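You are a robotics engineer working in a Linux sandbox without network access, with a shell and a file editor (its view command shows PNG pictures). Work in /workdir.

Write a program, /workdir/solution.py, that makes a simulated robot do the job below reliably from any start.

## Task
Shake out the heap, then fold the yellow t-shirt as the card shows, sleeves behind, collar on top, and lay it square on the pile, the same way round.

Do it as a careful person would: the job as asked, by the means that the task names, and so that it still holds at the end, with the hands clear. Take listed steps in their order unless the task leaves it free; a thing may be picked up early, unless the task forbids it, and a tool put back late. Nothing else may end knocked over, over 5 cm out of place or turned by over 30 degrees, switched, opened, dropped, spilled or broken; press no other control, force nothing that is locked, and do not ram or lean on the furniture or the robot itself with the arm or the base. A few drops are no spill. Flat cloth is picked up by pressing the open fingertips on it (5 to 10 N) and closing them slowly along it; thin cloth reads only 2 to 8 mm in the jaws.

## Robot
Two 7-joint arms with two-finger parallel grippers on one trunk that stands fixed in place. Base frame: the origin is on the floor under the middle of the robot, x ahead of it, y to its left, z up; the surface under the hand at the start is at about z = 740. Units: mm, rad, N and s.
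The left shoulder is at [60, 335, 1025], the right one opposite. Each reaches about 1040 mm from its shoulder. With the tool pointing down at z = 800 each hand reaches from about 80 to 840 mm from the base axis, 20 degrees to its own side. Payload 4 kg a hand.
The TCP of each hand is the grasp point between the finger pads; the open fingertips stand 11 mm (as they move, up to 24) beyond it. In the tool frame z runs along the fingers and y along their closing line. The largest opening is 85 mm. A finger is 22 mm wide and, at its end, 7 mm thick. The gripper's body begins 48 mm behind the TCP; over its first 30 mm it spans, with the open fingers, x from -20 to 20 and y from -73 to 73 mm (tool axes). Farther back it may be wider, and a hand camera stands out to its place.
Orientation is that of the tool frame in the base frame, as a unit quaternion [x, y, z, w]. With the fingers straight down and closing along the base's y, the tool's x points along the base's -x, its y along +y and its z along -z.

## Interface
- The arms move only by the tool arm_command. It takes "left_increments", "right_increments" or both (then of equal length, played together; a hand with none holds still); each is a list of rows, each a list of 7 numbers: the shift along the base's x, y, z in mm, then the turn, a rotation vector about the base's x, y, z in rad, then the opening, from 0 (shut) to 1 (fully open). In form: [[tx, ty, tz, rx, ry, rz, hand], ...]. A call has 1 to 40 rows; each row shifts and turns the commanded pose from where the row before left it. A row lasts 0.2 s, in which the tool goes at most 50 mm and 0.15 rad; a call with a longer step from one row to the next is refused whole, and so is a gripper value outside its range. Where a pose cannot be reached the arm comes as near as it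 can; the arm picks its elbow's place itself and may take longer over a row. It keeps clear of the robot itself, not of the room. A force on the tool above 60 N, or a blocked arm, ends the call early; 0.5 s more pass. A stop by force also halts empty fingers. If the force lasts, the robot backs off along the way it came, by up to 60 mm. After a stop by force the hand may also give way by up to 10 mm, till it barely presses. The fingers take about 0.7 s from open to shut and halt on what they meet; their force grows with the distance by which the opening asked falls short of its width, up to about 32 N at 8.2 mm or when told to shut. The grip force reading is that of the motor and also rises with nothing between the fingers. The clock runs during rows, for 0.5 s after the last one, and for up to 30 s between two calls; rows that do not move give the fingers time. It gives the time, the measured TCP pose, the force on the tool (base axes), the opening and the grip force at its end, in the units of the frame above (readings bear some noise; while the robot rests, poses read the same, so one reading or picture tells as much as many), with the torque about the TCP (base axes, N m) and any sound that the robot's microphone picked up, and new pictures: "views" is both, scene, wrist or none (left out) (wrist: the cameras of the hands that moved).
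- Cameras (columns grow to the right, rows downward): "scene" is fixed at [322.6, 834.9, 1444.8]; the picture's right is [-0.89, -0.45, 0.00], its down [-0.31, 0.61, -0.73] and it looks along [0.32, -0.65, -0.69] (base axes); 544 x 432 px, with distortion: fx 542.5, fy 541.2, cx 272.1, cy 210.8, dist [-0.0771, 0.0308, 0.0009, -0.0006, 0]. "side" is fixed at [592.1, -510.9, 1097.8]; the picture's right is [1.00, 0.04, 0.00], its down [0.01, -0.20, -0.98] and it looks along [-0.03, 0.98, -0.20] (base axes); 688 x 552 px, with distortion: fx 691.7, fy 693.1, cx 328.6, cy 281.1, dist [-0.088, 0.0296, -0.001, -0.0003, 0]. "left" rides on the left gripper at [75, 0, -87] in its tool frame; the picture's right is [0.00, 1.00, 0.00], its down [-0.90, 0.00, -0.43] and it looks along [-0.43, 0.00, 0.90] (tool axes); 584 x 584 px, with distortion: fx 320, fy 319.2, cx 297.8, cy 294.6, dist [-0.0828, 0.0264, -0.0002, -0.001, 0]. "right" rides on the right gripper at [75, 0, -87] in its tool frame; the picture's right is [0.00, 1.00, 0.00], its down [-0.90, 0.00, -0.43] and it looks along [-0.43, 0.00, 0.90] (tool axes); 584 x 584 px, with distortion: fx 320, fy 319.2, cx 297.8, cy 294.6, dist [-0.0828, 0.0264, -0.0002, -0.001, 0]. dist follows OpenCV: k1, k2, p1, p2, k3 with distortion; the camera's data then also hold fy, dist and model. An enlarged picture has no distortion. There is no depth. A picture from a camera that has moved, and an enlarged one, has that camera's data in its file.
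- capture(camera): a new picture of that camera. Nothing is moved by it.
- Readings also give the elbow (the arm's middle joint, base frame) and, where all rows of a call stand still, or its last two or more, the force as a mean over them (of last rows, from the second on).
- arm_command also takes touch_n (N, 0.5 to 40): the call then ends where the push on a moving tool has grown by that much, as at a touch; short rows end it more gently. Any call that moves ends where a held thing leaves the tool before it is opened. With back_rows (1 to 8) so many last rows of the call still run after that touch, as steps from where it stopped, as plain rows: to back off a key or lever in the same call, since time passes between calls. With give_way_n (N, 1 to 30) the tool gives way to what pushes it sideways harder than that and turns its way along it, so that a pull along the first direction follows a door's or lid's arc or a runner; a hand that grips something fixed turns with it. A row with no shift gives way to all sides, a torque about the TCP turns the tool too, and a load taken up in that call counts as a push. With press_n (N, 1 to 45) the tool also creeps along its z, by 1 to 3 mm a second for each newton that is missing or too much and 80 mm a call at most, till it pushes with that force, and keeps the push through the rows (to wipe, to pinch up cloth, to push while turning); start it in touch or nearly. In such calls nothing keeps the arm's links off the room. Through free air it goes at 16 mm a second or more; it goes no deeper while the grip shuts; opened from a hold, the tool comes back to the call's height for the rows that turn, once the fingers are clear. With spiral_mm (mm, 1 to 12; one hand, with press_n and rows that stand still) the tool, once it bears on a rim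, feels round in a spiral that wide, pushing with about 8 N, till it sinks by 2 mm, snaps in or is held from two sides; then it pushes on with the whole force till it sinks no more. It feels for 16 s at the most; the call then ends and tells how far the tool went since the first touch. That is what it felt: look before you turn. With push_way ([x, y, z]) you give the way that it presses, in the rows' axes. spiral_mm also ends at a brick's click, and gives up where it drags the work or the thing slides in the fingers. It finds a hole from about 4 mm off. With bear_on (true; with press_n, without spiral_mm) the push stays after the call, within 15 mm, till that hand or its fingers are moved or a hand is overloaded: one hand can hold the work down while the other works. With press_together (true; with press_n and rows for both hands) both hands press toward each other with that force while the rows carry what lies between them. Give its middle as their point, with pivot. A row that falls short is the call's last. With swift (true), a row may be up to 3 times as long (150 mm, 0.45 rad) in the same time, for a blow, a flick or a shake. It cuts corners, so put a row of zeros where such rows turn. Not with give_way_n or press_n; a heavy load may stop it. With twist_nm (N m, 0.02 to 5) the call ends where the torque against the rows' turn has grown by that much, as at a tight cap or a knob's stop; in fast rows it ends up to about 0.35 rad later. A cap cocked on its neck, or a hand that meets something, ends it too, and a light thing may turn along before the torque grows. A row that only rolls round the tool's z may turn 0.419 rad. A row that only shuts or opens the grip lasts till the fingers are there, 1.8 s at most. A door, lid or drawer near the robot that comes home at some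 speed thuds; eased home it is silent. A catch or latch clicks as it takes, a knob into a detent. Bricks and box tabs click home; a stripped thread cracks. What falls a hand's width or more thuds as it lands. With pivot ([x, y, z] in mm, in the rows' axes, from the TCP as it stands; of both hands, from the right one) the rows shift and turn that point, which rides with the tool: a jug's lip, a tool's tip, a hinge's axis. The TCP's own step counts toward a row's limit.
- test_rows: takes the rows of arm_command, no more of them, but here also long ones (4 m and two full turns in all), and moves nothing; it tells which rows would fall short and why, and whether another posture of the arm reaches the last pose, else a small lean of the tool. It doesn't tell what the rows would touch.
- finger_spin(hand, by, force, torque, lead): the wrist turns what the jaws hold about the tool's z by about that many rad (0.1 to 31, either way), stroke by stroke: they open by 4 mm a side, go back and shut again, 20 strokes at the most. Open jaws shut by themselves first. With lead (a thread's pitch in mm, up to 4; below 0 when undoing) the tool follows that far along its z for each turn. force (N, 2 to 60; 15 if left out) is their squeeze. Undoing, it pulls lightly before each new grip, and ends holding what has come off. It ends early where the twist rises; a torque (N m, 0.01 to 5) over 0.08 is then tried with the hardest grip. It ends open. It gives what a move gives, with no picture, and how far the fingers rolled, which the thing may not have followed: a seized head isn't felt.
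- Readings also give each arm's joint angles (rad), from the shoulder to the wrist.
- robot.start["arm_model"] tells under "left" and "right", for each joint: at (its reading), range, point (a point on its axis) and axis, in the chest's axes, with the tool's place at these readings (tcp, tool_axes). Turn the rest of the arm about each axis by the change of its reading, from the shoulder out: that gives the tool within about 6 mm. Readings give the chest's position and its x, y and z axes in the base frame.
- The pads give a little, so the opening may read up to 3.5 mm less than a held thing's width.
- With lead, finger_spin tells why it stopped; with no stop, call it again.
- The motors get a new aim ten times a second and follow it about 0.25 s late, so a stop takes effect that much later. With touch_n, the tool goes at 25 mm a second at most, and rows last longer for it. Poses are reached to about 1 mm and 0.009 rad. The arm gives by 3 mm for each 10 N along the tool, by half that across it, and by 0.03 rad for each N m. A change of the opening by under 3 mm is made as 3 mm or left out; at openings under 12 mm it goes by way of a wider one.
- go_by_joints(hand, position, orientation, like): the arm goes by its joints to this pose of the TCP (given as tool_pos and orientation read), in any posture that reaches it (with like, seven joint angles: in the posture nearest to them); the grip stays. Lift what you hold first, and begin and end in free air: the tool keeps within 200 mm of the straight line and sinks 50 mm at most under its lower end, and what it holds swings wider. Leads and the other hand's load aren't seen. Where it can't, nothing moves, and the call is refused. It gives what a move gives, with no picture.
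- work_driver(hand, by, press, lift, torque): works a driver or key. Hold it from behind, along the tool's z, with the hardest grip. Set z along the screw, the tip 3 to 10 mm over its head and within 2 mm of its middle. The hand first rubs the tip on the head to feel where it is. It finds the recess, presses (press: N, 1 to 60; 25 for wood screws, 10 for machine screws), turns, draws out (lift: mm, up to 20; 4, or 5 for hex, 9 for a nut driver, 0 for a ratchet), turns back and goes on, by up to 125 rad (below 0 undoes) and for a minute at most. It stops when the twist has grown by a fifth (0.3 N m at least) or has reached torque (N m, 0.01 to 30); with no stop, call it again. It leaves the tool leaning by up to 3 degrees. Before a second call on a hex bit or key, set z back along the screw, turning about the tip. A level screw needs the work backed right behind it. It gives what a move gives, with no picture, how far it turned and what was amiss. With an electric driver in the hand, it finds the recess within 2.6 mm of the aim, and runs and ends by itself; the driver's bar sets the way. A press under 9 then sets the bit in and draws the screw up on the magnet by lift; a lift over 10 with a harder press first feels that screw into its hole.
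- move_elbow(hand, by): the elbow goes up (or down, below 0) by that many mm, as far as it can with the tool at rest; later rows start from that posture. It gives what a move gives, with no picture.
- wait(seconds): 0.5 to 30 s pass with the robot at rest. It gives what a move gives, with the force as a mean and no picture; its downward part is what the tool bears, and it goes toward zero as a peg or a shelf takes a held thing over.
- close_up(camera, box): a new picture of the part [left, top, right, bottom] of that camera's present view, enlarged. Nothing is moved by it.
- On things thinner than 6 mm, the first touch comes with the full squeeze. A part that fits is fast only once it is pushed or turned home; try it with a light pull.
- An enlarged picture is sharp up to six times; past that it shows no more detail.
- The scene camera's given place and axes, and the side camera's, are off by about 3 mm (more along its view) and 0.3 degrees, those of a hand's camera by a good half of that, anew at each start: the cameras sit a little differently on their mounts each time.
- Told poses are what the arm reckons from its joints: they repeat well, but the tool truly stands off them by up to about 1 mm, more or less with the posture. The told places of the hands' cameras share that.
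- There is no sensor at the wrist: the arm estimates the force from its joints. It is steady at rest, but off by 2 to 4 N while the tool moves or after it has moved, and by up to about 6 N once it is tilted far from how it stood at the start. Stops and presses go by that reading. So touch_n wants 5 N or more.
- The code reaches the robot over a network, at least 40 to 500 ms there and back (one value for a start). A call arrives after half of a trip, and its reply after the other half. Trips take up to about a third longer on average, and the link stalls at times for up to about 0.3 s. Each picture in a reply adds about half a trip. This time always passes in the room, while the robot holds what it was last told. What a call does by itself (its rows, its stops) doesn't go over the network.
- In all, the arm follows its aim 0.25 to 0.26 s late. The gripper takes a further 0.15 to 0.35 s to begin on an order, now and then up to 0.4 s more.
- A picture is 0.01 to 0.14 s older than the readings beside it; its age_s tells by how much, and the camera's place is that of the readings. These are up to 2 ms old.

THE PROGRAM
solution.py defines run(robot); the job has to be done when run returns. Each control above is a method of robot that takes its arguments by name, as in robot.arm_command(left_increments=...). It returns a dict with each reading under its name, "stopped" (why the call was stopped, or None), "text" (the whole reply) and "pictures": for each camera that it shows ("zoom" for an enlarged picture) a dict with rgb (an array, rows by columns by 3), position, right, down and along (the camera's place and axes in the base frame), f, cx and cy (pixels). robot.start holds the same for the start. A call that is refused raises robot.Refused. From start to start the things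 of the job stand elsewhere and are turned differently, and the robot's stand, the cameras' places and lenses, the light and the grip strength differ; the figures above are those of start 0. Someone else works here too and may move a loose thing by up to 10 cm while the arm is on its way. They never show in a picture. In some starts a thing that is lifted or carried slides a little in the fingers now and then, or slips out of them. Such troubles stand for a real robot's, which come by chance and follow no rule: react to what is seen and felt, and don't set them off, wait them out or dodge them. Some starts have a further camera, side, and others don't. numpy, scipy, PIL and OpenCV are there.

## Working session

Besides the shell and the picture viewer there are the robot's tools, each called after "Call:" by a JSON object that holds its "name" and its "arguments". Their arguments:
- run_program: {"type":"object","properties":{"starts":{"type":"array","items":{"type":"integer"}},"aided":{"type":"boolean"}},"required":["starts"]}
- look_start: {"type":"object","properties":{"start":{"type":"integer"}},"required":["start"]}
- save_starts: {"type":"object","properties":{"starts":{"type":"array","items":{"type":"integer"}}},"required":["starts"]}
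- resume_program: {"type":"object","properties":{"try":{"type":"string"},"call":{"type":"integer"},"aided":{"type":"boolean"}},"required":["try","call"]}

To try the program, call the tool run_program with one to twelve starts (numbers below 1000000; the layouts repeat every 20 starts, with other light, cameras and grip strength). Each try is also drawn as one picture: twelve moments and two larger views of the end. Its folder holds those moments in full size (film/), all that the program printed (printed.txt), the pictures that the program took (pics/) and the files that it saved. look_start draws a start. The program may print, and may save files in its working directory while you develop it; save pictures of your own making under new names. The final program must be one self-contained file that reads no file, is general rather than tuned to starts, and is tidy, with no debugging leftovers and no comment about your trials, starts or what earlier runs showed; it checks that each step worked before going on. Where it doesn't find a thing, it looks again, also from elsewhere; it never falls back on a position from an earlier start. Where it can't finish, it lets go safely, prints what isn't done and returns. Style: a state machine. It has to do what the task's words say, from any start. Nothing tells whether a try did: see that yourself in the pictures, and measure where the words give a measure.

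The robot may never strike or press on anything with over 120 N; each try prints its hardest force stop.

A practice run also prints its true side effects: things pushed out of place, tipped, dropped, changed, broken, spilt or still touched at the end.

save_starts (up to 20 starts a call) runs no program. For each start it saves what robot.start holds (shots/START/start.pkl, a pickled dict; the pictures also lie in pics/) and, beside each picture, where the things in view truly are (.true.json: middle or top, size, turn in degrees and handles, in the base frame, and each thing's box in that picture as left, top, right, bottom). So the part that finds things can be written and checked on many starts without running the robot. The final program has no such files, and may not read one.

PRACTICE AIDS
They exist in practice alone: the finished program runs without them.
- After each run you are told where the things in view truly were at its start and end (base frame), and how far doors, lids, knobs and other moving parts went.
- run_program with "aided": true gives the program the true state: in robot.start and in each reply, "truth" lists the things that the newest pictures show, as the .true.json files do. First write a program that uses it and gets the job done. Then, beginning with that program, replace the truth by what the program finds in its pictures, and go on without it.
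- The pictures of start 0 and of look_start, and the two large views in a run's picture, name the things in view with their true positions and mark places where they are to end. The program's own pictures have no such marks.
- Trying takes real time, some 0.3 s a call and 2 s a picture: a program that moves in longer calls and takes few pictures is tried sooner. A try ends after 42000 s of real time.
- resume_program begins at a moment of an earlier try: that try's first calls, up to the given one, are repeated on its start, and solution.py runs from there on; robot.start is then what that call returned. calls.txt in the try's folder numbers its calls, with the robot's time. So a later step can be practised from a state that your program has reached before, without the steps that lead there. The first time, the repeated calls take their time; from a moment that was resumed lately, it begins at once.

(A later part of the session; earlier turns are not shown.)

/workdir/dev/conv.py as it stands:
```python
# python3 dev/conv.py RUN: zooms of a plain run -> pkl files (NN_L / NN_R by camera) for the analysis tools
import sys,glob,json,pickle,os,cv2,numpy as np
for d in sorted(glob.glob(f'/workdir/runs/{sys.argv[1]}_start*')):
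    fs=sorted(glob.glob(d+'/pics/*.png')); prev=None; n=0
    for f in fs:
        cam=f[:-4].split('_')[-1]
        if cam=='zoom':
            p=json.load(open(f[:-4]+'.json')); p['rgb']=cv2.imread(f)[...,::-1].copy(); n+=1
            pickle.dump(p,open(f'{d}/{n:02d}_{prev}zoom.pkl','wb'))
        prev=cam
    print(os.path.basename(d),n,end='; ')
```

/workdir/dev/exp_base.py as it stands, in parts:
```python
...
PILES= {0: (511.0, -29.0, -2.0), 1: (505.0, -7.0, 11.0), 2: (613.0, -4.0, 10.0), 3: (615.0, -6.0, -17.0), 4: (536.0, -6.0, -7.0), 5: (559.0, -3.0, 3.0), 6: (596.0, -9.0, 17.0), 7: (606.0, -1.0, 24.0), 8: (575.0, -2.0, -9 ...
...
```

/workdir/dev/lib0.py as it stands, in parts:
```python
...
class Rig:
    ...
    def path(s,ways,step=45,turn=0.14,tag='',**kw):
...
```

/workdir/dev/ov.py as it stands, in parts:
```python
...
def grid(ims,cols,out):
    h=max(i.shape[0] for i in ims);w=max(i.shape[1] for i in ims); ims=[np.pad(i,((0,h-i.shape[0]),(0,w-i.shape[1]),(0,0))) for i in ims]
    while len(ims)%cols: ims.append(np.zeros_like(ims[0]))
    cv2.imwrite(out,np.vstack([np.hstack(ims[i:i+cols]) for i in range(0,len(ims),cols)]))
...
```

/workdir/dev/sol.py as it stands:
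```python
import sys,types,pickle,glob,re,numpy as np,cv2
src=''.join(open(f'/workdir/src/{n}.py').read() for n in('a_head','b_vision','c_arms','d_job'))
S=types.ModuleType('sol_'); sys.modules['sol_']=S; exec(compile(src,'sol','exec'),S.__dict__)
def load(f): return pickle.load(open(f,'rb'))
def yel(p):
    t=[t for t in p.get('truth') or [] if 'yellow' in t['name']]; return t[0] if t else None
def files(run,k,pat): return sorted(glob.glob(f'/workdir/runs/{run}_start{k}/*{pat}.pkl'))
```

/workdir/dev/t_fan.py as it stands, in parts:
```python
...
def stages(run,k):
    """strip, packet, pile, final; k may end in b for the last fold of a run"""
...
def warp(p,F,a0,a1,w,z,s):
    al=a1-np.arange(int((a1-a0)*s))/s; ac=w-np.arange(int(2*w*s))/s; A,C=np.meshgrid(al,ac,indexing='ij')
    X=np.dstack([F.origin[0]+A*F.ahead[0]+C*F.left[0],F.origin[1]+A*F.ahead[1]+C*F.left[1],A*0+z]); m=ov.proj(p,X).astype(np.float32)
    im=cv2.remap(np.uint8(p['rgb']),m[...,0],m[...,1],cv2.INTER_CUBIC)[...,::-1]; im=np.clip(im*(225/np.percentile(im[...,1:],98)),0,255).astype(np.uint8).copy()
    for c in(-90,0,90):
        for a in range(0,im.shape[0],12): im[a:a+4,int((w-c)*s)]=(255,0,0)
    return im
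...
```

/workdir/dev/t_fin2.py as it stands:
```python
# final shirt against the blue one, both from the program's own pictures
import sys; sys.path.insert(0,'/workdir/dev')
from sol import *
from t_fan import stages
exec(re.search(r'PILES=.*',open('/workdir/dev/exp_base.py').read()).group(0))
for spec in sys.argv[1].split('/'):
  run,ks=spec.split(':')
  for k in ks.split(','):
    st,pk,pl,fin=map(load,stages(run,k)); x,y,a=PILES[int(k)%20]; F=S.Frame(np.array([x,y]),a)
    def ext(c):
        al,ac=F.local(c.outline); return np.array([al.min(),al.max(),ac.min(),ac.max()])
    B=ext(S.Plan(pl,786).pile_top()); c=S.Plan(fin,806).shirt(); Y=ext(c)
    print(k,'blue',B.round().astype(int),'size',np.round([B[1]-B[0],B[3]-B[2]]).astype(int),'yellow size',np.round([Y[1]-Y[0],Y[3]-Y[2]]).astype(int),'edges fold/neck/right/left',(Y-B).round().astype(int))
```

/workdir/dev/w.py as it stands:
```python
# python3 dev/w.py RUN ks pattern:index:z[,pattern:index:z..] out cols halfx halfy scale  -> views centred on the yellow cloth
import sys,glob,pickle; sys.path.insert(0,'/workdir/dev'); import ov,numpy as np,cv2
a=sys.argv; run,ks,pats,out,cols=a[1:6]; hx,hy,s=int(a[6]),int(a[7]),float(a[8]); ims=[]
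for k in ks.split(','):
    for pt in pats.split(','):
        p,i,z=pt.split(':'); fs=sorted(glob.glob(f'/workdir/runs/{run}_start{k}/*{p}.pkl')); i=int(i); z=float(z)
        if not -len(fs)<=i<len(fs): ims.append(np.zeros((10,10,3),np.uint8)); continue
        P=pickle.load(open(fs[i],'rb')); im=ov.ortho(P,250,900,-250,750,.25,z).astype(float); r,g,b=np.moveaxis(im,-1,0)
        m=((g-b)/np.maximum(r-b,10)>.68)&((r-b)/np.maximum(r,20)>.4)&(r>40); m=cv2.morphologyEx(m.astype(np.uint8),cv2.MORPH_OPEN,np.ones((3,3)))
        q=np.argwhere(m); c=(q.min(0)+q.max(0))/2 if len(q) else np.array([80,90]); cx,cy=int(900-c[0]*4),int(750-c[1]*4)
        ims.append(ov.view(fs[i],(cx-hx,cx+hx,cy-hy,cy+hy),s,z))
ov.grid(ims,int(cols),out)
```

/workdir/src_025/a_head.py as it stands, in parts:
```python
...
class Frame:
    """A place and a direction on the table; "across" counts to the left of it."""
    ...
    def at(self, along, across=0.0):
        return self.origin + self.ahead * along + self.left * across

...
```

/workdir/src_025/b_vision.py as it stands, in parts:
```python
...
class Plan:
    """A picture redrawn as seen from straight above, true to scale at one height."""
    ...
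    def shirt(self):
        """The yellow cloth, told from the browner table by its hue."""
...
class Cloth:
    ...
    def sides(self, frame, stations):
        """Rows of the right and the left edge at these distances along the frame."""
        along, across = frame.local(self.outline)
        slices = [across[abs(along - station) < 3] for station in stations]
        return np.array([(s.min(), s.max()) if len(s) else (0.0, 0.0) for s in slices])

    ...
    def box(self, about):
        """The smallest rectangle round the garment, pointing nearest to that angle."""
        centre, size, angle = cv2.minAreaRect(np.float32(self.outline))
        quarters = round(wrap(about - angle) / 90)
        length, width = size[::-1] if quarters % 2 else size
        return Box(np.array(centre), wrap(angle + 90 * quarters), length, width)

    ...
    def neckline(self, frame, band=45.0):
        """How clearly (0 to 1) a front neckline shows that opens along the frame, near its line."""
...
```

Call:
{"name": "run_program", "arguments": {"starts": [247,208,209,250,252,215,216,217,279,244,251,222]}}

```text
start 247: the program ran to its end; ended at 212 s after 94 calls; force stops 0; side effects: none; picture: runs/025_start247/film.png
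truly, at the start (base frame, mm): small yellow t-shirt middle [569.0, 439.0, 772.0], its own corners (two of the hem, then the upper outer ends) [[490.0, 434.0, 741.0], [562.0, 443.0, 741.0], [618.0, 341.0, 741.0], [514.0, 516.0, 741.0]], the middle of its top edge [653.0, 417.0, 745.0], 20% lying open; small folded blue t-shirt middle [606.0, -1.0, 785.0], turned -66.0 degrees; small folded cream t-shirt middle [608.0, -10.0, 764.0], turned -68.0 degrees; shirt pile board middle [607.0, -6.0, 747.0], turned -67.0 degrees
truly, at the end (base frame, mm): small yellow t-shirt middle [584.0, -12.0, 810.0], its own corners (two of the hem, then the upper outer ends) [[668.0, 88.0, 808.0], [685.0, 17.0, 811.0], [634.0, 1.0, 816.0], [587.0, -30.0, 810.0]], the middle of its top edge [685.0, 22.0, 812.0], 26% lying open; t-shirt folding card middle [879.0, 449.0, 873.0], turned -108.0 degrees; small folded blue t-shirt middle [606.0, -1.0, 785.0], turned -66.0 degrees; small folded cream t-shirt middle [608.0, -10.0, 764.0], turned -68.0 degrees; shirt pile board middle [607.0, -6.0, 747.0], turned -67.0 degrees
Done: the shirt is 189 x 222 mm, its edges within 10 mm of the pile's.

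start 208: the program ran to its end; ended at 209 s after 94 calls; force stops 0; side effects: none; picture: runs/025_start208/film.png
truly, at the start (base frame, mm): small yellow t-shirt middle [569.0, 439.0, 772.0], its own corners (two of the hem, then the upper outer ends) [[490.0, 434.0, 741.0], [562.0, 443.0, 741.0], [618.0, 341.0, 741.0], [514.0, 516.0, 741.0]], the middle of its top edge [653.0, 417.0, 745.0], 20% lying open; small folded blue t-shirt middle [575.0, -2.0, 785.0], turned -99.0 degrees; small folded cream t-shirt middle [572.0, -15.0, 764.0], turned -102.0 degrees; shirt pile board middle [573.0, -7.0, 747.0], turned -100.0 degrees
truly, at the end (base frame, mm): small yellow t-shirt middle [559.0, 7.0, 811.0], its own corners (two of the hem, then the upper outer ends) [[666.0, 18.0, 804.0], [642.0, -32.0, 815.0], [604.0, 63.0, 815.0], [559.0, -60.0, 809.0]], the middle of its top edge [666.0, -1.0, 800.0], 24% lying open; t-shirt folding card middle [908.0, 383.0, 873.0], turned -100.0 degrees; small folded blue t-shirt middle [575.0, -2.0, 785.0], turned -99.0 degrees; small folded cream t-shirt middle [572.0, -15.0, 764.0], turned -102.0 degrees; shirt pile board middle [573.0, -7.0, 747.0], turned -100.0 degrees
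Done: the shirt is 173 x 222 mm, its edges within 9 mm of the pile's.

start 209: the program ran to its end; ended at 198 s after 94 calls; force stops 0; side effects: none; picture: runs/025_start209/film.png
truly, at the start (base frame, mm): small yellow t-shirt middle [563.0, 421.0, 772.0], its own corners (two of the hem, then the upper outer ends) [[642.0, 425.0, 741.0], [570.0, 416.0, 741.0], [514.0, 519.0, 741.0], [618.0, 344.0, 741.0]], the middle of its top edge [479.0, 443.0, 745.0], 20% lying open; small folded blue t-shirt middle [626.0, -36.0, 785.0], turned -87.0 degrees; small folded cream t-shirt middle [627.0, -44.0, 764.0], turned -90.0 degrees; shirt pile board middle [625.0, -41.0, 747.0], turned -88.0 degrees
truly, at the end (base frame, mm): small yellow t-shirt middle [614.0, -40.0, 813.0], its own corners (two of the hem, then the upper outer ends) [[700.0, -33.0, 821.0], [678.0, -48.0, 811.0], [638.0, 12.0, 819.0], [657.0, -68.0, 824.0]], the middle of its top edge [732.0, -30.0, 797.0], 25% lying open; t-shirt folding card middle [898.0, 344.0, 873.0], turned -87.0 degrees; small folded blue t-shirt middle [626.0, -36.0, 785.0], turned -87.0 degrees; small folded cream t-shirt middle [627.0, -44.0, 764.0], turned -90.0 degrees; shirt pile board middle [625.0, -41.0, 747.0], turned -88.0 degrees
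Done: the shirt is 180 x 235 mm, its edges within 12 mm of the pile's.

start 250: the program ran to its end; ended at 834 s after 297 calls; force stops 0; side effects: none; picture: runs/025_start250/film.png
truly, at the start (base frame, mm): small yellow t-shirt middle [563.0, 421.0, 772.0], its own corners (two of the hem, then the upper outer ends) [[642.0, 425.0, 741.0], [570.0, 416.0, 741.0], [514.0, 519.0, 741.0], [618.0, 344.0, 741.0]], the middle of its top edge [479.0, 443.0, 745.0], 20% lying open; small folded blue t-shirt middle [632.0, -5.0, 785.0], turned -76.0 degrees; small folded cream t-shirt middle [634.0, -7.0, 764.0], turned -78.0 degrees; shirt pile board middle [632.0, -10.0, 747.0], turned -77.0 degrees
truly, at the end (base frame, mm): small yellow t-shirt middle [609.0, -12.0, 811.0], its own corners (two of the hem, then the upper outer ends) [[702.0, 53.0, 804.0], [704.0, -15.0, 809.0], [658.0, -37.0, 819.0], [636.0, -25.0, 808.0]], the middle of its top edge [717.0, 12.0, 803.0], 25% lying open; t-shirt folding card middle [867.0, 381.0, 873.0], turned -99.0 degrees; small folded blue t-shirt middle [632.0, -5.0, 785.0], turned -76.0 degrees; small folded cream t-shirt middle [634.0, -7.0, 764.0], turned -78.0 degrees; shirt pile board middle [632.0, -10.0, 747.0], turned -77.0 degrees
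Folding the shirt anew: it measures 199 x 225 mm.
Missed in 'lay the shirt flat, face down': the left hand caught too little cloth.
Done: the shirt is 183 x 223 mm, its edges within 12 mm of the pile's.

start 252: the program ran to its end; ended at 202 s after 94 calls; force stops 0; side effects: none; picture: runs/025_start252/film.png
truly, at the start (base frame, mm): small yellow t-shirt middle [569.0, 439.0, 772.0], its own corners (two of the hem, then the upper outer ends) [[490.0, 434.0, 741.0], [562.0, 443.0, 741.0], [618.0, 341.0, 741.0], [514.0, 516.0, 741.0]], the middle of its top edge [653.0, 417.0, 745.0], 20% lying open; small folded blue t-shirt middle [507.0, -3.0, 785.0], turned -85.0 degrees; small folded cream t-shirt middle [509.0, -8.0, 764.0], turned -88.0 degrees; shirt pile board middle [506.0, -8.0, 747.0], turned -86.0 degrees
truly, at the end (base frame, mm): small yellow t-shirt middle [493.0, -1.0, 810.0], its own corners (two of the hem, then the upper outer ends) [[593.0, 30.0, 805.0], [591.0, -13.0, 811.0], [524.0, 39.0, 808.0], [528.0, -57.0, 806.0]], the middle of its top edge [603.0, 15.0, 806.0], 24% lying open; small folded blue t-shirt middle [507.0, -3.0, 785.0], turned -85.0 degrees; t-shirt folding card middle [916.0, 350.0, 873.0], turned -87.0 degrees; small folded cream t-shirt middle [509.0, -8.0, 764.0], turned -88.0 degrees; shirt pile board middle [506.0, -8.0, 747.0], turned -86.0 degrees
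Done: the shirt is 169 x 221 mm, its edges within 5 mm of the pile's.

start 215: the program ran to its end; ended at 430 s after 191 calls; force stops 0; side effects: none; picture: runs/025_start215/film.png
truly, at the start (base frame, mm): small yellow t-shirt middle [569.0, 439.0, 772.0], its own corners (two of the hem, then the upper outer ends) [[490.0, 434.0, 741.0], [562.0, 443.0, 741.0], [618.0, 341.0, 741.0], [514.0, 516.0, 741.0]], the middle of its top edge [653.0, 417.0, 745.0], 20% lying open; small folded blue t-shirt middle [593.0, -19.0, 785.0], turned -75.0 degrees; small folded cream t-shirt middle [595.0, -21.0, 764.0], turned -78.0 degrees; shirt pile board middle [593.0, -24.0, 747.0], turned -76.0 degrees
truly, at the end (base frame, mm): small yellow t-shirt middle [572.0, -22.0, 809.0], its own corners (two of the hem, then the upper outer ends) [[679.0, 43.0, 803.0], [684.0, -27.0, 802.0], [596.0, -6.0, 813.0], [578.0, -39.0, 812.0]], the middle of its top edge [670.0, 24.0, 811.0], 26% lying open; t-shirt folding card middle [872.0, 471.0, 873.0], turned -93.0 degrees; small folded blue t-shirt middle [593.0, -19.0, 785.0], turned -75.0 degrees; small folded cream t-shirt middle [595.0, -21.0, 764.0], turned -78.0 degrees; shirt pile board middle [593.0, -24.0, 747.0], turned -76.0 degrees
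Folding the shirt anew: cloth sticks out at a side; its collar doesn't show in the middle.
Trouble in 'shake out the heap': stopped in row 6 (right hand): the held thing left the tool; the commanded pose is now the measured one.
Done: the shirt is 193 x 220 mm, its edges within 9 mm of the pile's.

start 216: the program ran to its end; ended at 219 s after 101 calls; force stops 0; side effects: none; picture: runs/025_start216/film.png
truly, at the start (base frame, mm): small yellow t-shirt middle [563.0, 421.0, 772.0], its own corners (two of the hem, then the upper outer ends) [[642.0, 425.0, 741.0], [570.0, 416.0, 741.0], [514.0, 519.0, 741.0], [618.0, 344.0, 741.0]], the middle of its top edge [479.0, 443.0, 745.0], 20% lying open; small folded blue t-shirt middle [594.0, -1.0, 785.0], turned -98.0 degrees; small folded cream t-shirt middle [592.0, -15.0, 764.0], turned -101.0 degrees; shirt pile board middle [593.0, -6.0, 747.0], turned -99.0 degrees
truly, at the end (base frame, mm): small yellow t-shirt middle [571.0, -3.0, 811.0], its own corners (two of the hem, then the upper outer ends) [[683.0, -13.0, 810.0], [673.0, -51.0, 799.0], [584.0, 45.0, 822.0], [586.0, -18.0, 806.0]], the middle of its top edge [680.0, -34.0, 813.0], 25% lying open; small folded blue t-shirt middle [594.0, -1.0, 785.0], turned -98.0 degrees; t-shirt folding card middle [911.0, 303.0, 873.0], turned -89.0 degrees; small folded cream t-shirt middle [592.0, -15.0, 764.0], turned -101.0 degrees; shirt pile board middle [593.0, -6.0, 747.0], turned -99.0 degrees
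truly, parts that move: teal gift mailer right inner wall turns from 90 (shut) to 0 (open) degrees: 0 at the start, 0 to 0 on the way, 0 at the end
Missed in 'fold the hem up to the collar': the right hand caught too little cloth.
Done: the shirt is 189 x 220 mm, its edges within 11 mm of the pile's.

start 217: the program ran to its end; ended at 211 s after 95 calls; force stops 0; side effects: none; picture: runs/025_start217/film.png
truly, at the start (base frame, mm): small yellow t-shirt middle [563.0, 421.0, 772.0], its own corners (two of the hem, then the upper outer ends) [[642.0, 425.0, 741.0], [570.0, 416.0, 741.0], [514.0, 519.0, 741.0], [618.0, 344.0, 741.0]], the middle of its top edge [479.0, 443.0, 745.0], 20% lying open; small folded blue t-shirt middle [609.0, -15.0, 785.0], turned -88.0 degrees; small folded cream t-shirt middle [609.0, -23.0, 764.0], turned -90.0 degrees; shirt pile board middle [608.0, -20.0, 747.0], turned -89.0 degrees
truly, at the end (base frame, mm): small yellow t-shirt middle [590.0, -17.0, 811.0], its own corners (two of the hem, then the upper outer ends) [[685.0, -4.0, 806.0], [701.0, -51.0, 803.0], [597.0, 39.0, 822.0], [592.0, -29.0, 820.0]], the middle of its top edge [702.0, -10.0, 799.0], 25% lying open; t-shirt folding card middle [893.0, 362.0, 873.0], turned -80.0 degrees; small folded blue t-shirt middle [609.0, -15.0, 785.0], turned -88.0 degrees; small folded cream t-shirt middle [609.0, -23.0, 764.0], turned -90.0 degrees; shirt pile board middle [608.0, -20.0, 747.0], turned -89.0 degrees
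Done: the shirt is 181 x 217 mm, its edges within 5 mm of the pile's.

start 279: the program ran to its end; ended at 235 s after 110 calls; force stops 0; side effects: none; picture: runs/025_start279/film.png
truly, at the start (base frame, mm): small yellow t-shirt middle [563.0, 421.0, 772.0], its own corners (two of the hem, then the upper outer ends) [[642.0, 425.0, 741.0], [570.0, 416.0, 741.0], [514.0, 519.0, 741.0], [618.0, 344.0, 741.0]], the middle of its top edge [479.0, 443.0, 745.0], 20% lying open; small folded blue t-shirt middle [552.0, -5.0, 785.0], turned -97.0 degrees; small folded cream t-shirt middle [550.0, -19.0, 764.0], turned -99.0 degrees; shirt pile board middle [550.0, -10.0, 747.0], turned -98.0 degrees
truly, at the end (base frame, mm): small yellow t-shirt middle [532.0, -9.0, 811.0], its own corners (two of the hem, then the upper outer ends) [[624.0, -12.0, 809.0], [634.0, -62.0, 804.0], [548.0, 38.0, 818.0], [552.0, -6.0, 815.0]], the middle of its top edge [638.0, -34.0, 806.0], 24% lying open; t-shirt folding card middle [860.0, 401.0, 873.0], turned -74.0 degrees; small folded blue t-shirt middle [552.0, -5.0, 785.0], turned -97.0 degrees; small folded cream t-shirt middle [550.0, -19.0, 764.0], turned -99.0 degrees; shirt pile board middle [550.0, -10.0, 747.0], turned -98.0 degrees
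Missed in 'draw the sleeves onto the table': the right hand caught too little cloth.
Done: the shirt is 180 x 222 mm, its edges within 12 mm of the pile's.

start 244: the program ran to its end; ended at 483 s after 221 calls; force stops 0; side effects: none; picture: runs/025_start244/film.png
truly, at the start (base frame, mm): small yellow t-shirt middle [569.0, 439.0, 772.0], its own corners (two of the hem, then the upper outer ends) [[490.0, 435.0, 741.0], [562.0, 444.0, 741.0], [618.0, 341.0, 741.0], [514.0, 516.0, 741.0]], the middle of its top edge [653.0, 417.0, 745.0], 20% lying open; small folded blue t-shirt middle [536.0, -6.0, 785.0], turned -97.0 degrees; small folded cream t-shirt middle [533.0, -21.0, 764.0], turned -100.0 degrees; shirt pile board middle [534.0, -11.0, 747.0], turned -99.0 degrees
truly, at the end (base frame, mm): small yellow t-shirt middle [512.0, -8.0, 811.0], its own corners (two of the hem, then the upper outer ends) [[601.0, 33.0, 803.0], [599.0, -65.0, 801.0], [547.0, 44.0, 817.0], [546.0, -40.0, 816.0]], the middle of its top edge [621.0, -22.0, 799.0], 25% lying open; t-shirt folding card middle [877.0, 343.0, 873.0], turned -84.0 degrees; small folded blue t-shirt middle [536.0, -6.0, 785.0], turned -97.0 degrees; small folded cream t-shirt middle [533.0, -21.0, 764.0], turned -100.0 degrees; shirt pile board middle [534.0, -11.0, 747.0], turned -99.0 degrees
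Folding the shirt anew: it measures 198 x 216 mm; an edge lies 17 mm off the pile's.
Done: the shirt is 185 x 221 mm, its edges within 13 mm of the pile's.

start 251: the program ran to its end; ended at 196 s after 95 calls; force stops 0; side effects: none; picture: runs/025_start251/film.png
truly, at the start (base frame, mm): small yellow t-shirt middle [563.0, 421.0, 772.0], its own corners (two of the hem, then the upper outer ends) [[642.0, 425.0, 741.0], [570.0, 416.0, 741.0], [514.0, 519.0, 741.0], [618.0, 344.0, 741.0]], the middle of its top edge [479.0, 443.0, 745.0], 20% lying open; small folded blue t-shirt middle [600.0, -15.0, 785.0], turned -74.0 degrees; small folded cream t-shirt middle [602.0, -18.0, 764.0], turned -77.0 degrees; shirt pile board middle [600.0, -20.0, 747.0], turned -76.0 degrees; t-shirt folding card middle [872.0, 411.0, 873.0], turned -84.0 degrees
truly, at the end (base frame, mm): small yellow t-shirt middle [578.0, -23.0, 809.0], its own corners (two of the hem, then the upper outer ends) [[683.0, 19.0, 806.0], [698.0, -23.0, 809.0], [566.0, 39.0, 817.0], [607.0, -67.0, 805.0]], the middle of its top edge [682.0, 5.0, 813.0], 25% lying open; t-shirt folding card middle [872.0, 411.0, 873.0], turned -84.0 degrees; small folded blue t-shirt middle [599.0, -15.0, 785.0], turned -74.0 degrees; small folded cream t-shirt middle [602.0, -18.0, 764.0], turned -77.0 degrees; shirt pile board middle [600.0, -20.0, 747.0], turned -76.0 degrees
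Done: the shirt is 178 x 217 mm, its edges within 9 mm of the pile's.

start 222: the program ran to its end; ended at 220 s after 94 calls; force stops 0; side effects: none; picture: runs/025_start222/film.png
truly, at the start (base frame, mm): small yellow t-shirt middle [569.0, 439.0, 772.0], its own corners (two of the hem, then the upper outer ends) [[490.0, 434.0, 741.0], [562.0, 443.0, 741.0], [618.0, 341.0, 741.0], [514.0, 516.0, 741.0]], the middle of its top edge [653.0, 417.0, 745.0], 20% lying open; small folded blue t-shirt middle [613.0, -4.0, 785.0], turned -80.0 degrees; small folded cream t-shirt middle [615.0, -6.0, 764.0], turned -83.0 degrees; shirt pile board middle [613.0, -9.0, 747.0], turned -82.0 degrees
truly, at the end (base frame, mm): small yellow t-shirt middle [593.0, -11.0, 810.0], its own corners (two of the hem, then the upper outer ends) [[693.0, 44.0, 801.0], [695.0, -20.0, 804.0], [657.0, -35.0, 811.0], [605.0, -44.0, 812.0]], the middle of its top edge [697.0, 14.0, 798.0], 25% lying open; small folded blue t-shirt middle [613.0, -4.0, 785.0], turned -80.0 degrees; small folded cream t-shirt middle [615.0, -6.0, 764.0], turned -83.0 degrees; t-shirt folding card middle [945.0, 442.0, 873.0], turned -91.0 degrees; shirt pile board middle [613.0, -9.0, 747.0], turned -82.0 degrees
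Done: the shirt is 178 x 223 mm, its edges within 9 mm of the pile's.
```

```bash
cd /workdir; python3 dev/conv.py 025 >/dev/null; python3 dev/w.py 025 247,208,209,250,252,215,216,217,279,244,251,222 "rightzoom:-1:812" out/b.png 4 150 150 1.45; cd dev; cat t_fan.py | head -20; python3 t_fin2.py 025:247,208,209,250,252,215,216,217,279,244,251,222; cmp ../solution.py ../runs/025_start247/solution.py && echo same
```

```text
# python3 dev/t_fan.py RUN:ks[,..] out : strip, packet, in the strip's upper-half frame, and the final in the pile's frame
import sys; sys.path.insert(0,'/workdir/dev')
from sol import *
import ov,os
def stages(run,k):
    """strip, packet, pile, final; k may end in b for the last fold of a run"""
    last=k.endswith('b'); k=k.rstrip('b')
    d=f'/workdir/runs/{run}_start{k}'; key=lambda f:int(os.path.basename(f).split('_')[0])
    L=sorted(glob.glob(d+'/*leftzoom.pkl'),key=key); R=sorted(glob.glob(d+'/*rightzoom.pkl'),key=key)
    def on_pile(f):
        c=S.Plan(load(f),812).shirt(); return c is not None and c.middle[1]<100
    fin=next((f for f in (R[:1:-1] if last else R[2:]) if on_pile(f)),R[1]); L=[f for f in L if key(f)<key(fin)]
    return L[-2],L[-1],R[1],fin
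def strip_frame(c,edge=347):
    b=c.box(0); F=S.Frame(b.origin,b.angle); hem=c.ends(F,0,40)[1]; F=S.Frame(F.at(hem-435),F.angle)
    return c.middle_line(F,S.UPPER_HALF[F.origin[0]+S.UPPER_HALF>edge+5])
def warp(p,F,a0,a1,w,z,s):
    al=a1-np.arange(int((a1-a0)*s))/s; ac=w-np.arange(int(2*w*s))/s; A,C=np.meshgrid(al,ac,indexing='ij')
    X=np.dstack([F.origin[0]+A*F.ahead[0]+C*F.left[0],F.origin[1]+A*F.ahead[1]+C*F.left[1],A*0+z]); m=ov.proj(p,X).astype(np.float32)
    im=cv2.remap(np.uint8(p['rgb']),m[...,0],m[...,1],cv2.INTER_CUBIC)[...,::-1]; im=np.clip(im*(225/np.percentile(im[...,1:],98)),0,255).astype(np.uint8).copy()
247 blue [-109  112  -90   95] size [221 184] yellow size [227 192] edges fold/neck/right/left [-12  -6  -4   4]
208 blue [-111  109  -89   94] size [220 184] yellow size [228 179] edges fold/neck/right/left [-7  1  8  4]
209 blue [-110  112  -95   91] size [221 185] yellow size [239 184] edges fold/neck/right/left [-5 13 -1 -3]
250 blue [-113  108  -91   94] size [221 185] yellow size [233 204] edges fold/neck/right/left [-15  -3 -13   6]
252 blue [-110  110  -92   93] size [221 184] yellow size [225 176] edges fold/neck/right/left [-3  1  6 -3]
215 blue [-112  109  -92   96] size [221 188] yellow size [228 198] edges fold/neck/right/left [-8 -1 -2  8]
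216 blue [-109  111  -91   93] size [219 184] yellow size [224 195] edges fold/neck/right/left [ -8  -4 -10   1]
217 blue [-107  112  -94   90] size [220 184] yellow size [224 184] edges fold/neck/right/left [-7 -3 -5 -5]
279 blue [-109  111  -91   93] size [219 184] yellow size [223 189] edges fold/neck/right/left [ -8  -4 -11  -6]
244 blue [-113  107  -95   90] size [220 185] yellow size [220 201] edges fold/neck/right/left [-5 -6 -1 16]
251 blue [-114  105  -90   93] size [219 183] yellow size [220 180] edges fold/neck/right/left [-9 -8  1 -2]
222 blue [-112  108  -90   93] size [220 184] yellow size [225 184] edges fold/neck/right/left [-11  -5   1   1]
same
```

View /workdir/out/b.png

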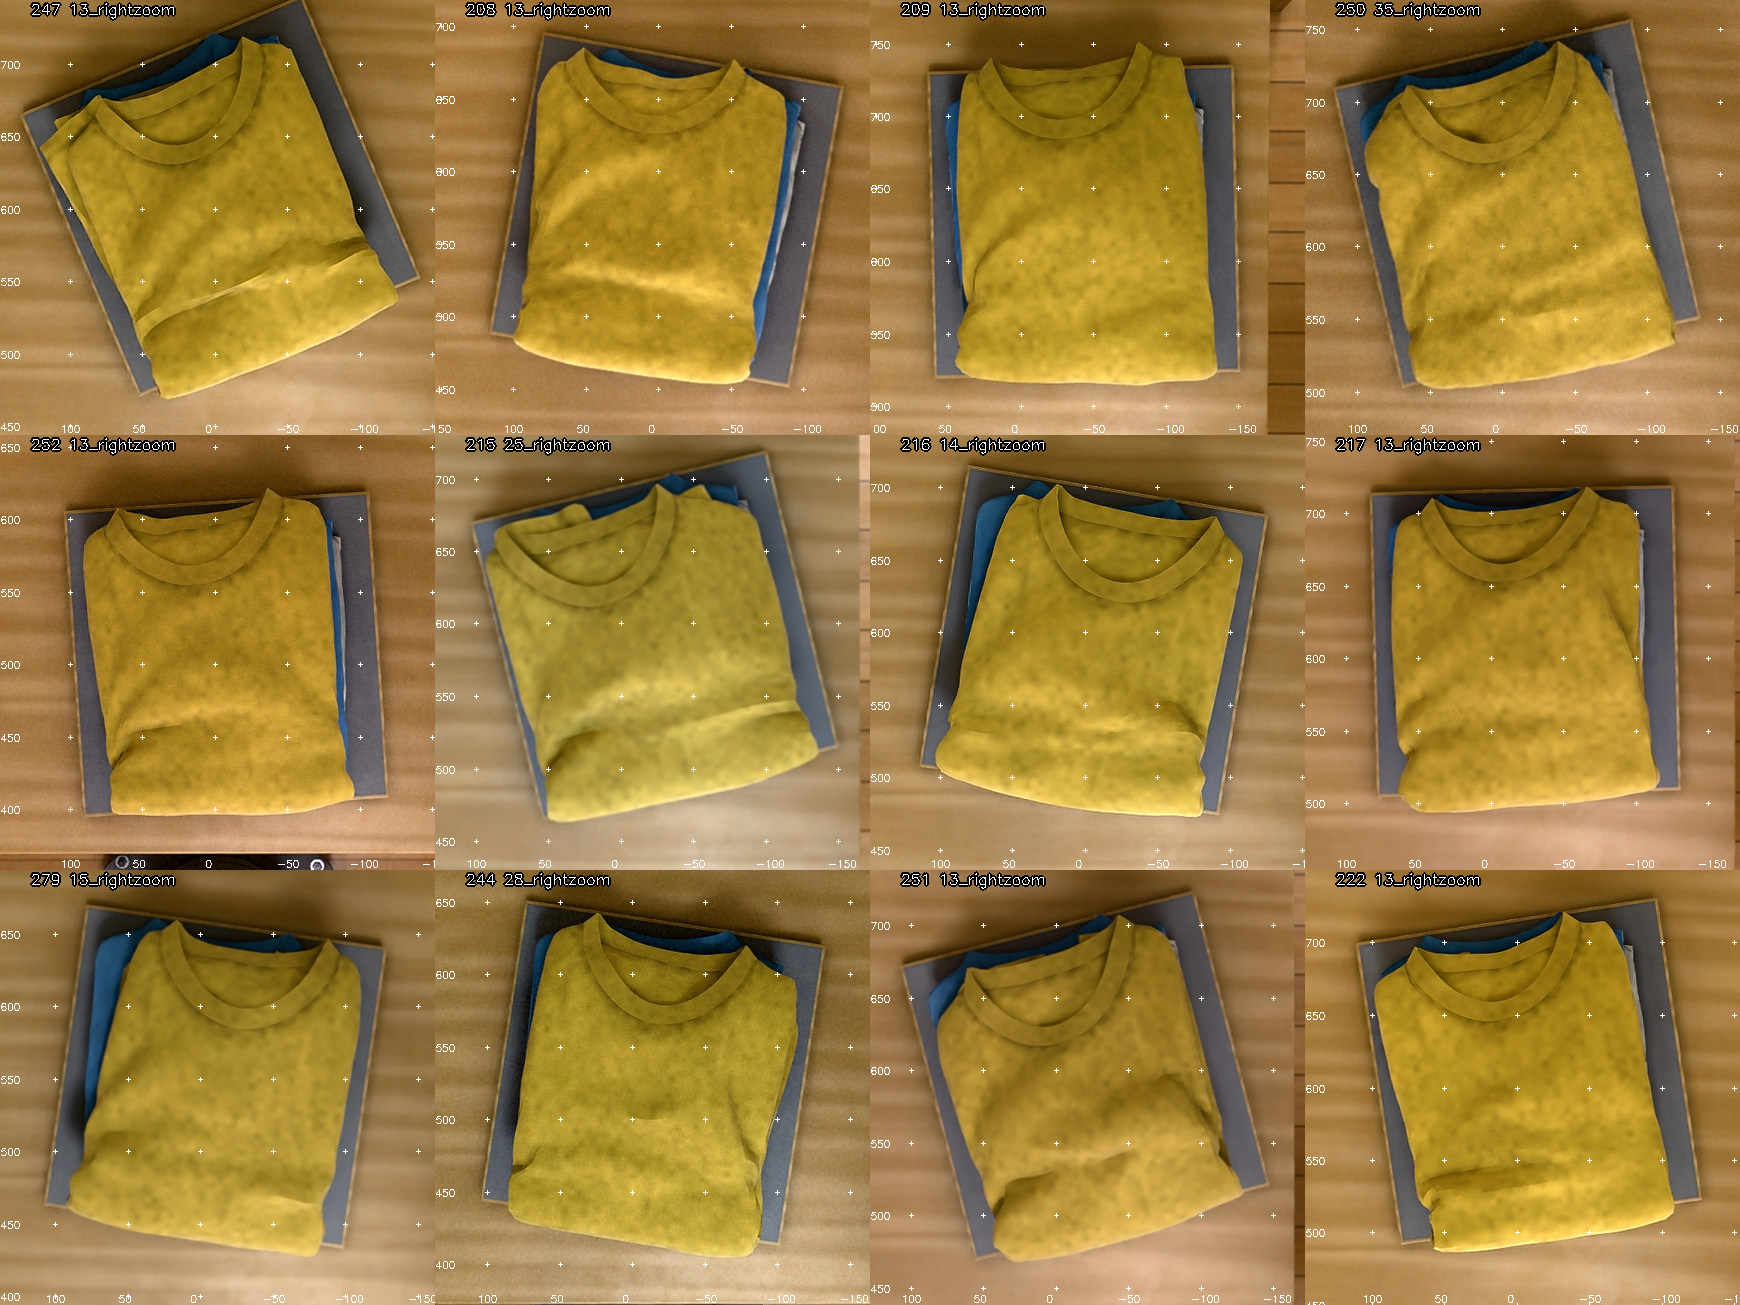

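```bash
cd /workdir/dev; python3 t_fin2.py 025:250b,215b,244b; python3 - <<'E'
import sys; sys.path.insert(0,'/workdir/dev')
from sol import *
from t_fan import stages, warp
import ov
exec(re.search(r'PILES=.*',open('/workdir/dev/exp_base.py').read()).group(0))
for k in '247,208,209,250,252,215,216,217,279,244,251,222'.split(','):
    fin=stages('025',k+'b')[3]; x,y,a=PILES[int(k)%20]; c=S.Plan(load(fin),809).shirt(); b=c.box(a)
    sc=[c.neckline(S.Frame(b.at(0,o),b.angle),2) for o in range(-32,33,4)]; o=-32+4*np.average(np.arange(17),weights=np.array(sc)**8)
    sd=c.sides(b,np.linspace(-.46,.38,36)*b.length)*S.SIDES
    print(k,fin.split('/')[-1],f'collar off middle {o:4.0f}  turn {b.angle-a:3.0f}  sticks out {(sd-np.median(sd,0)).max():3.0f}')
ims=[]
for k in ('247','215'):
    x,y,a=PILES[int(k)%20]; im=warp(load(stages('025',k+'b')[3]),S.Frame(np.array([x,y]),a),-140,140,130,809,2.5)
    cv2.rectangle(im,(100,75),(550,625),(255,255,255),1); ims.append(im)
ov.grid(ims,2,'../out/b.png')
E
cd ..; for d in runs/025_start*; do echo $d $(grep -i -c "thud" $d/calls.txt); done
```

```text
247 13_rightzoom.pkl collar off middle  -10  turn  -1  sticks out   8
208 13_rightzoom.pkl collar off middle    6  turn   4  sticks out   4
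209 13_rightzoom.pkl collar off middle    4  turn   1  sticks out   9
250 35_rightzoom.pkl collar off middle  -10  turn   1  sticks out   7
252 13_rightzoom.pkl collar off middle    8  turn   1  sticks out   3
215 25_rightzoom.pkl collar off middle   20  turn  -1  sticks out   2
216 14_rightzoom.pkl collar off middle  -10  turn  -2  sticks out   8
217 13_rightzoom.pkl collar off middle    5  turn   2  sticks out   4
279 15_rightzoom.pkl collar off middle   -4  turn  -3  sticks out   8
244 28_rightzoom.pkl collar off middle    7  turn  -4  sticks out   4
251 13_rightzoom.pkl collar off middle    2  turn   1  sticks out   2
222 13_rightzoom.pkl collar off middle    2  turn   1  sticks out   3
runs/025_start208 0
runs/025_start209 0
runs/025_start215 0
runs/025_start216 0
runs/025_start217 0
runs/025_start222 0
runs/025_start244 0
runs/025_start247 0
runs/025_start250 0
runs/025_start251 0
runs/025_start252 0
runs/025_start279 0Traceback (most recent call last):
  File "/workdir/dev/t_fin2.py", line 9, in <module>
    st,pk,pl,fin=map(load,stages(run,k)); x,y,a=PILES[int(k)%20]; F=S.Frame(np.array([x,y]),a)
                                                      ~~~^^^
ValueError: invalid literal for int() with base 10: '250b'
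```

View /workdir/out/b.png

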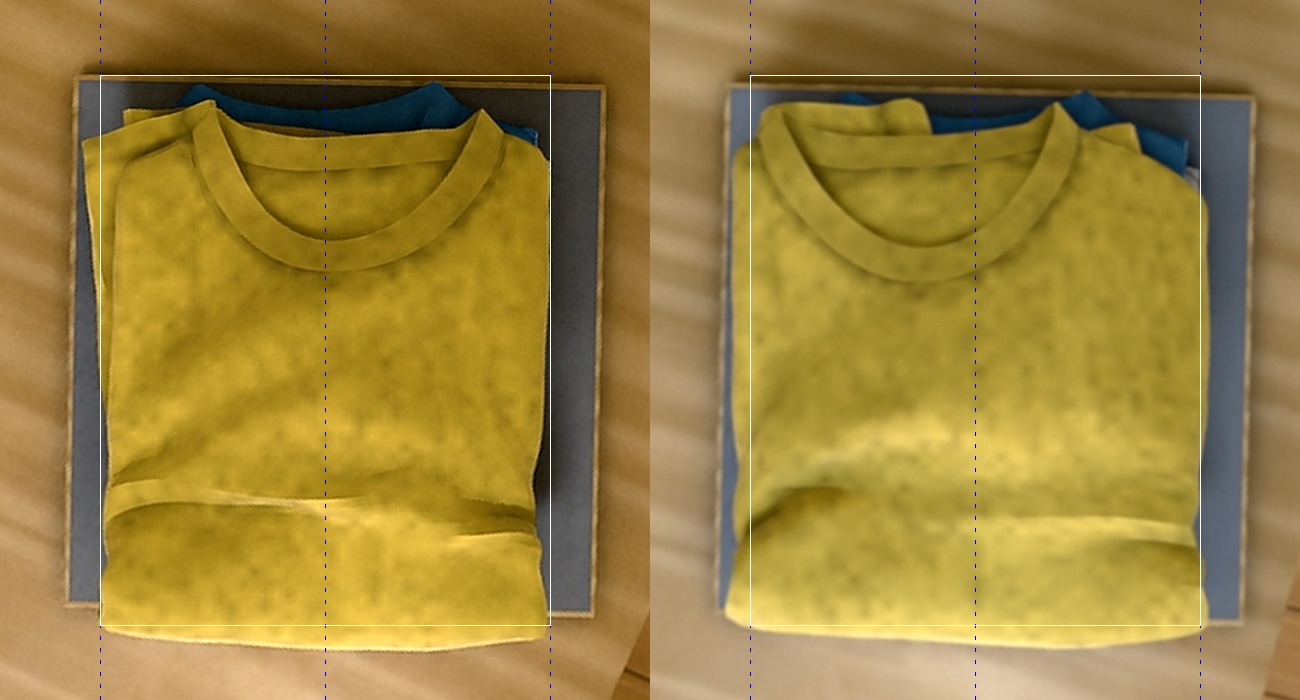

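View /workdir/runs/025_start215/film.png

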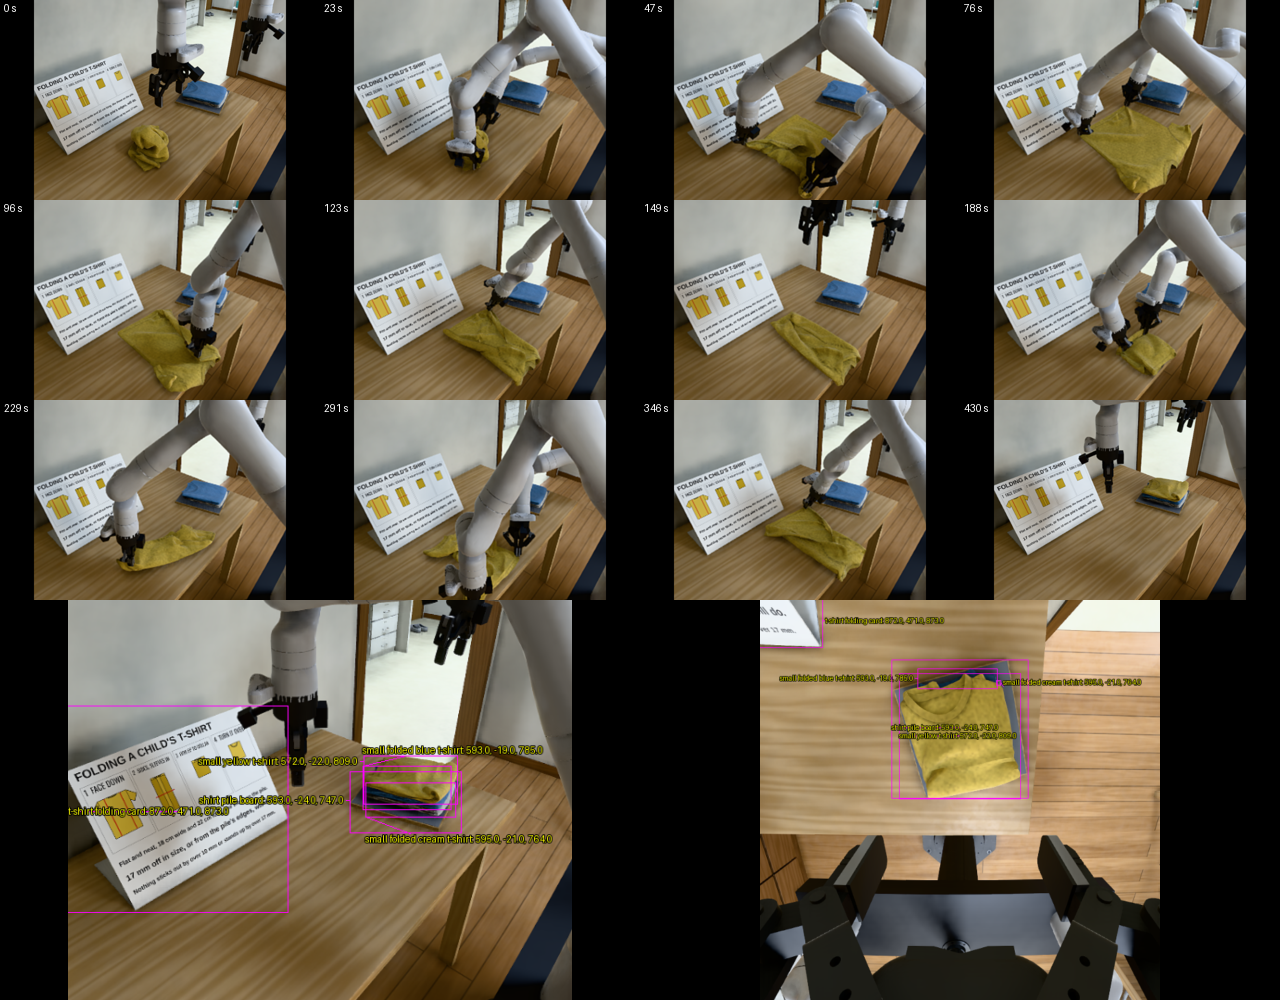

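```bash
cd /workdir/dev; sed -i "s/PILES\[int(k)%20\]/PILES[int(k.rstrip('b'))%20]/" t_fin2.py; python3 t_fin2.py 025:250b,215b,244b; cd ..; cmp solution.py runs/025_start222/solution.py && echo "solution.py is the tested file"
```

```text
250b blue [-113  108  -91   94] size [221 185] yellow size [228 188] edges fold/neck/right/left [-15  -8  -2   1]
215b blue [-112  109  -92   96] size [221 188] yellow size [224 195] edges fold/neck/right/left [-8 -6 -2  5]
244b blue [-113  107  -95   90] size [220 185] yellow size [229 190] edges fold/neck/right/left [-13  -4 -11  -6]
solution.py is the tested file
```

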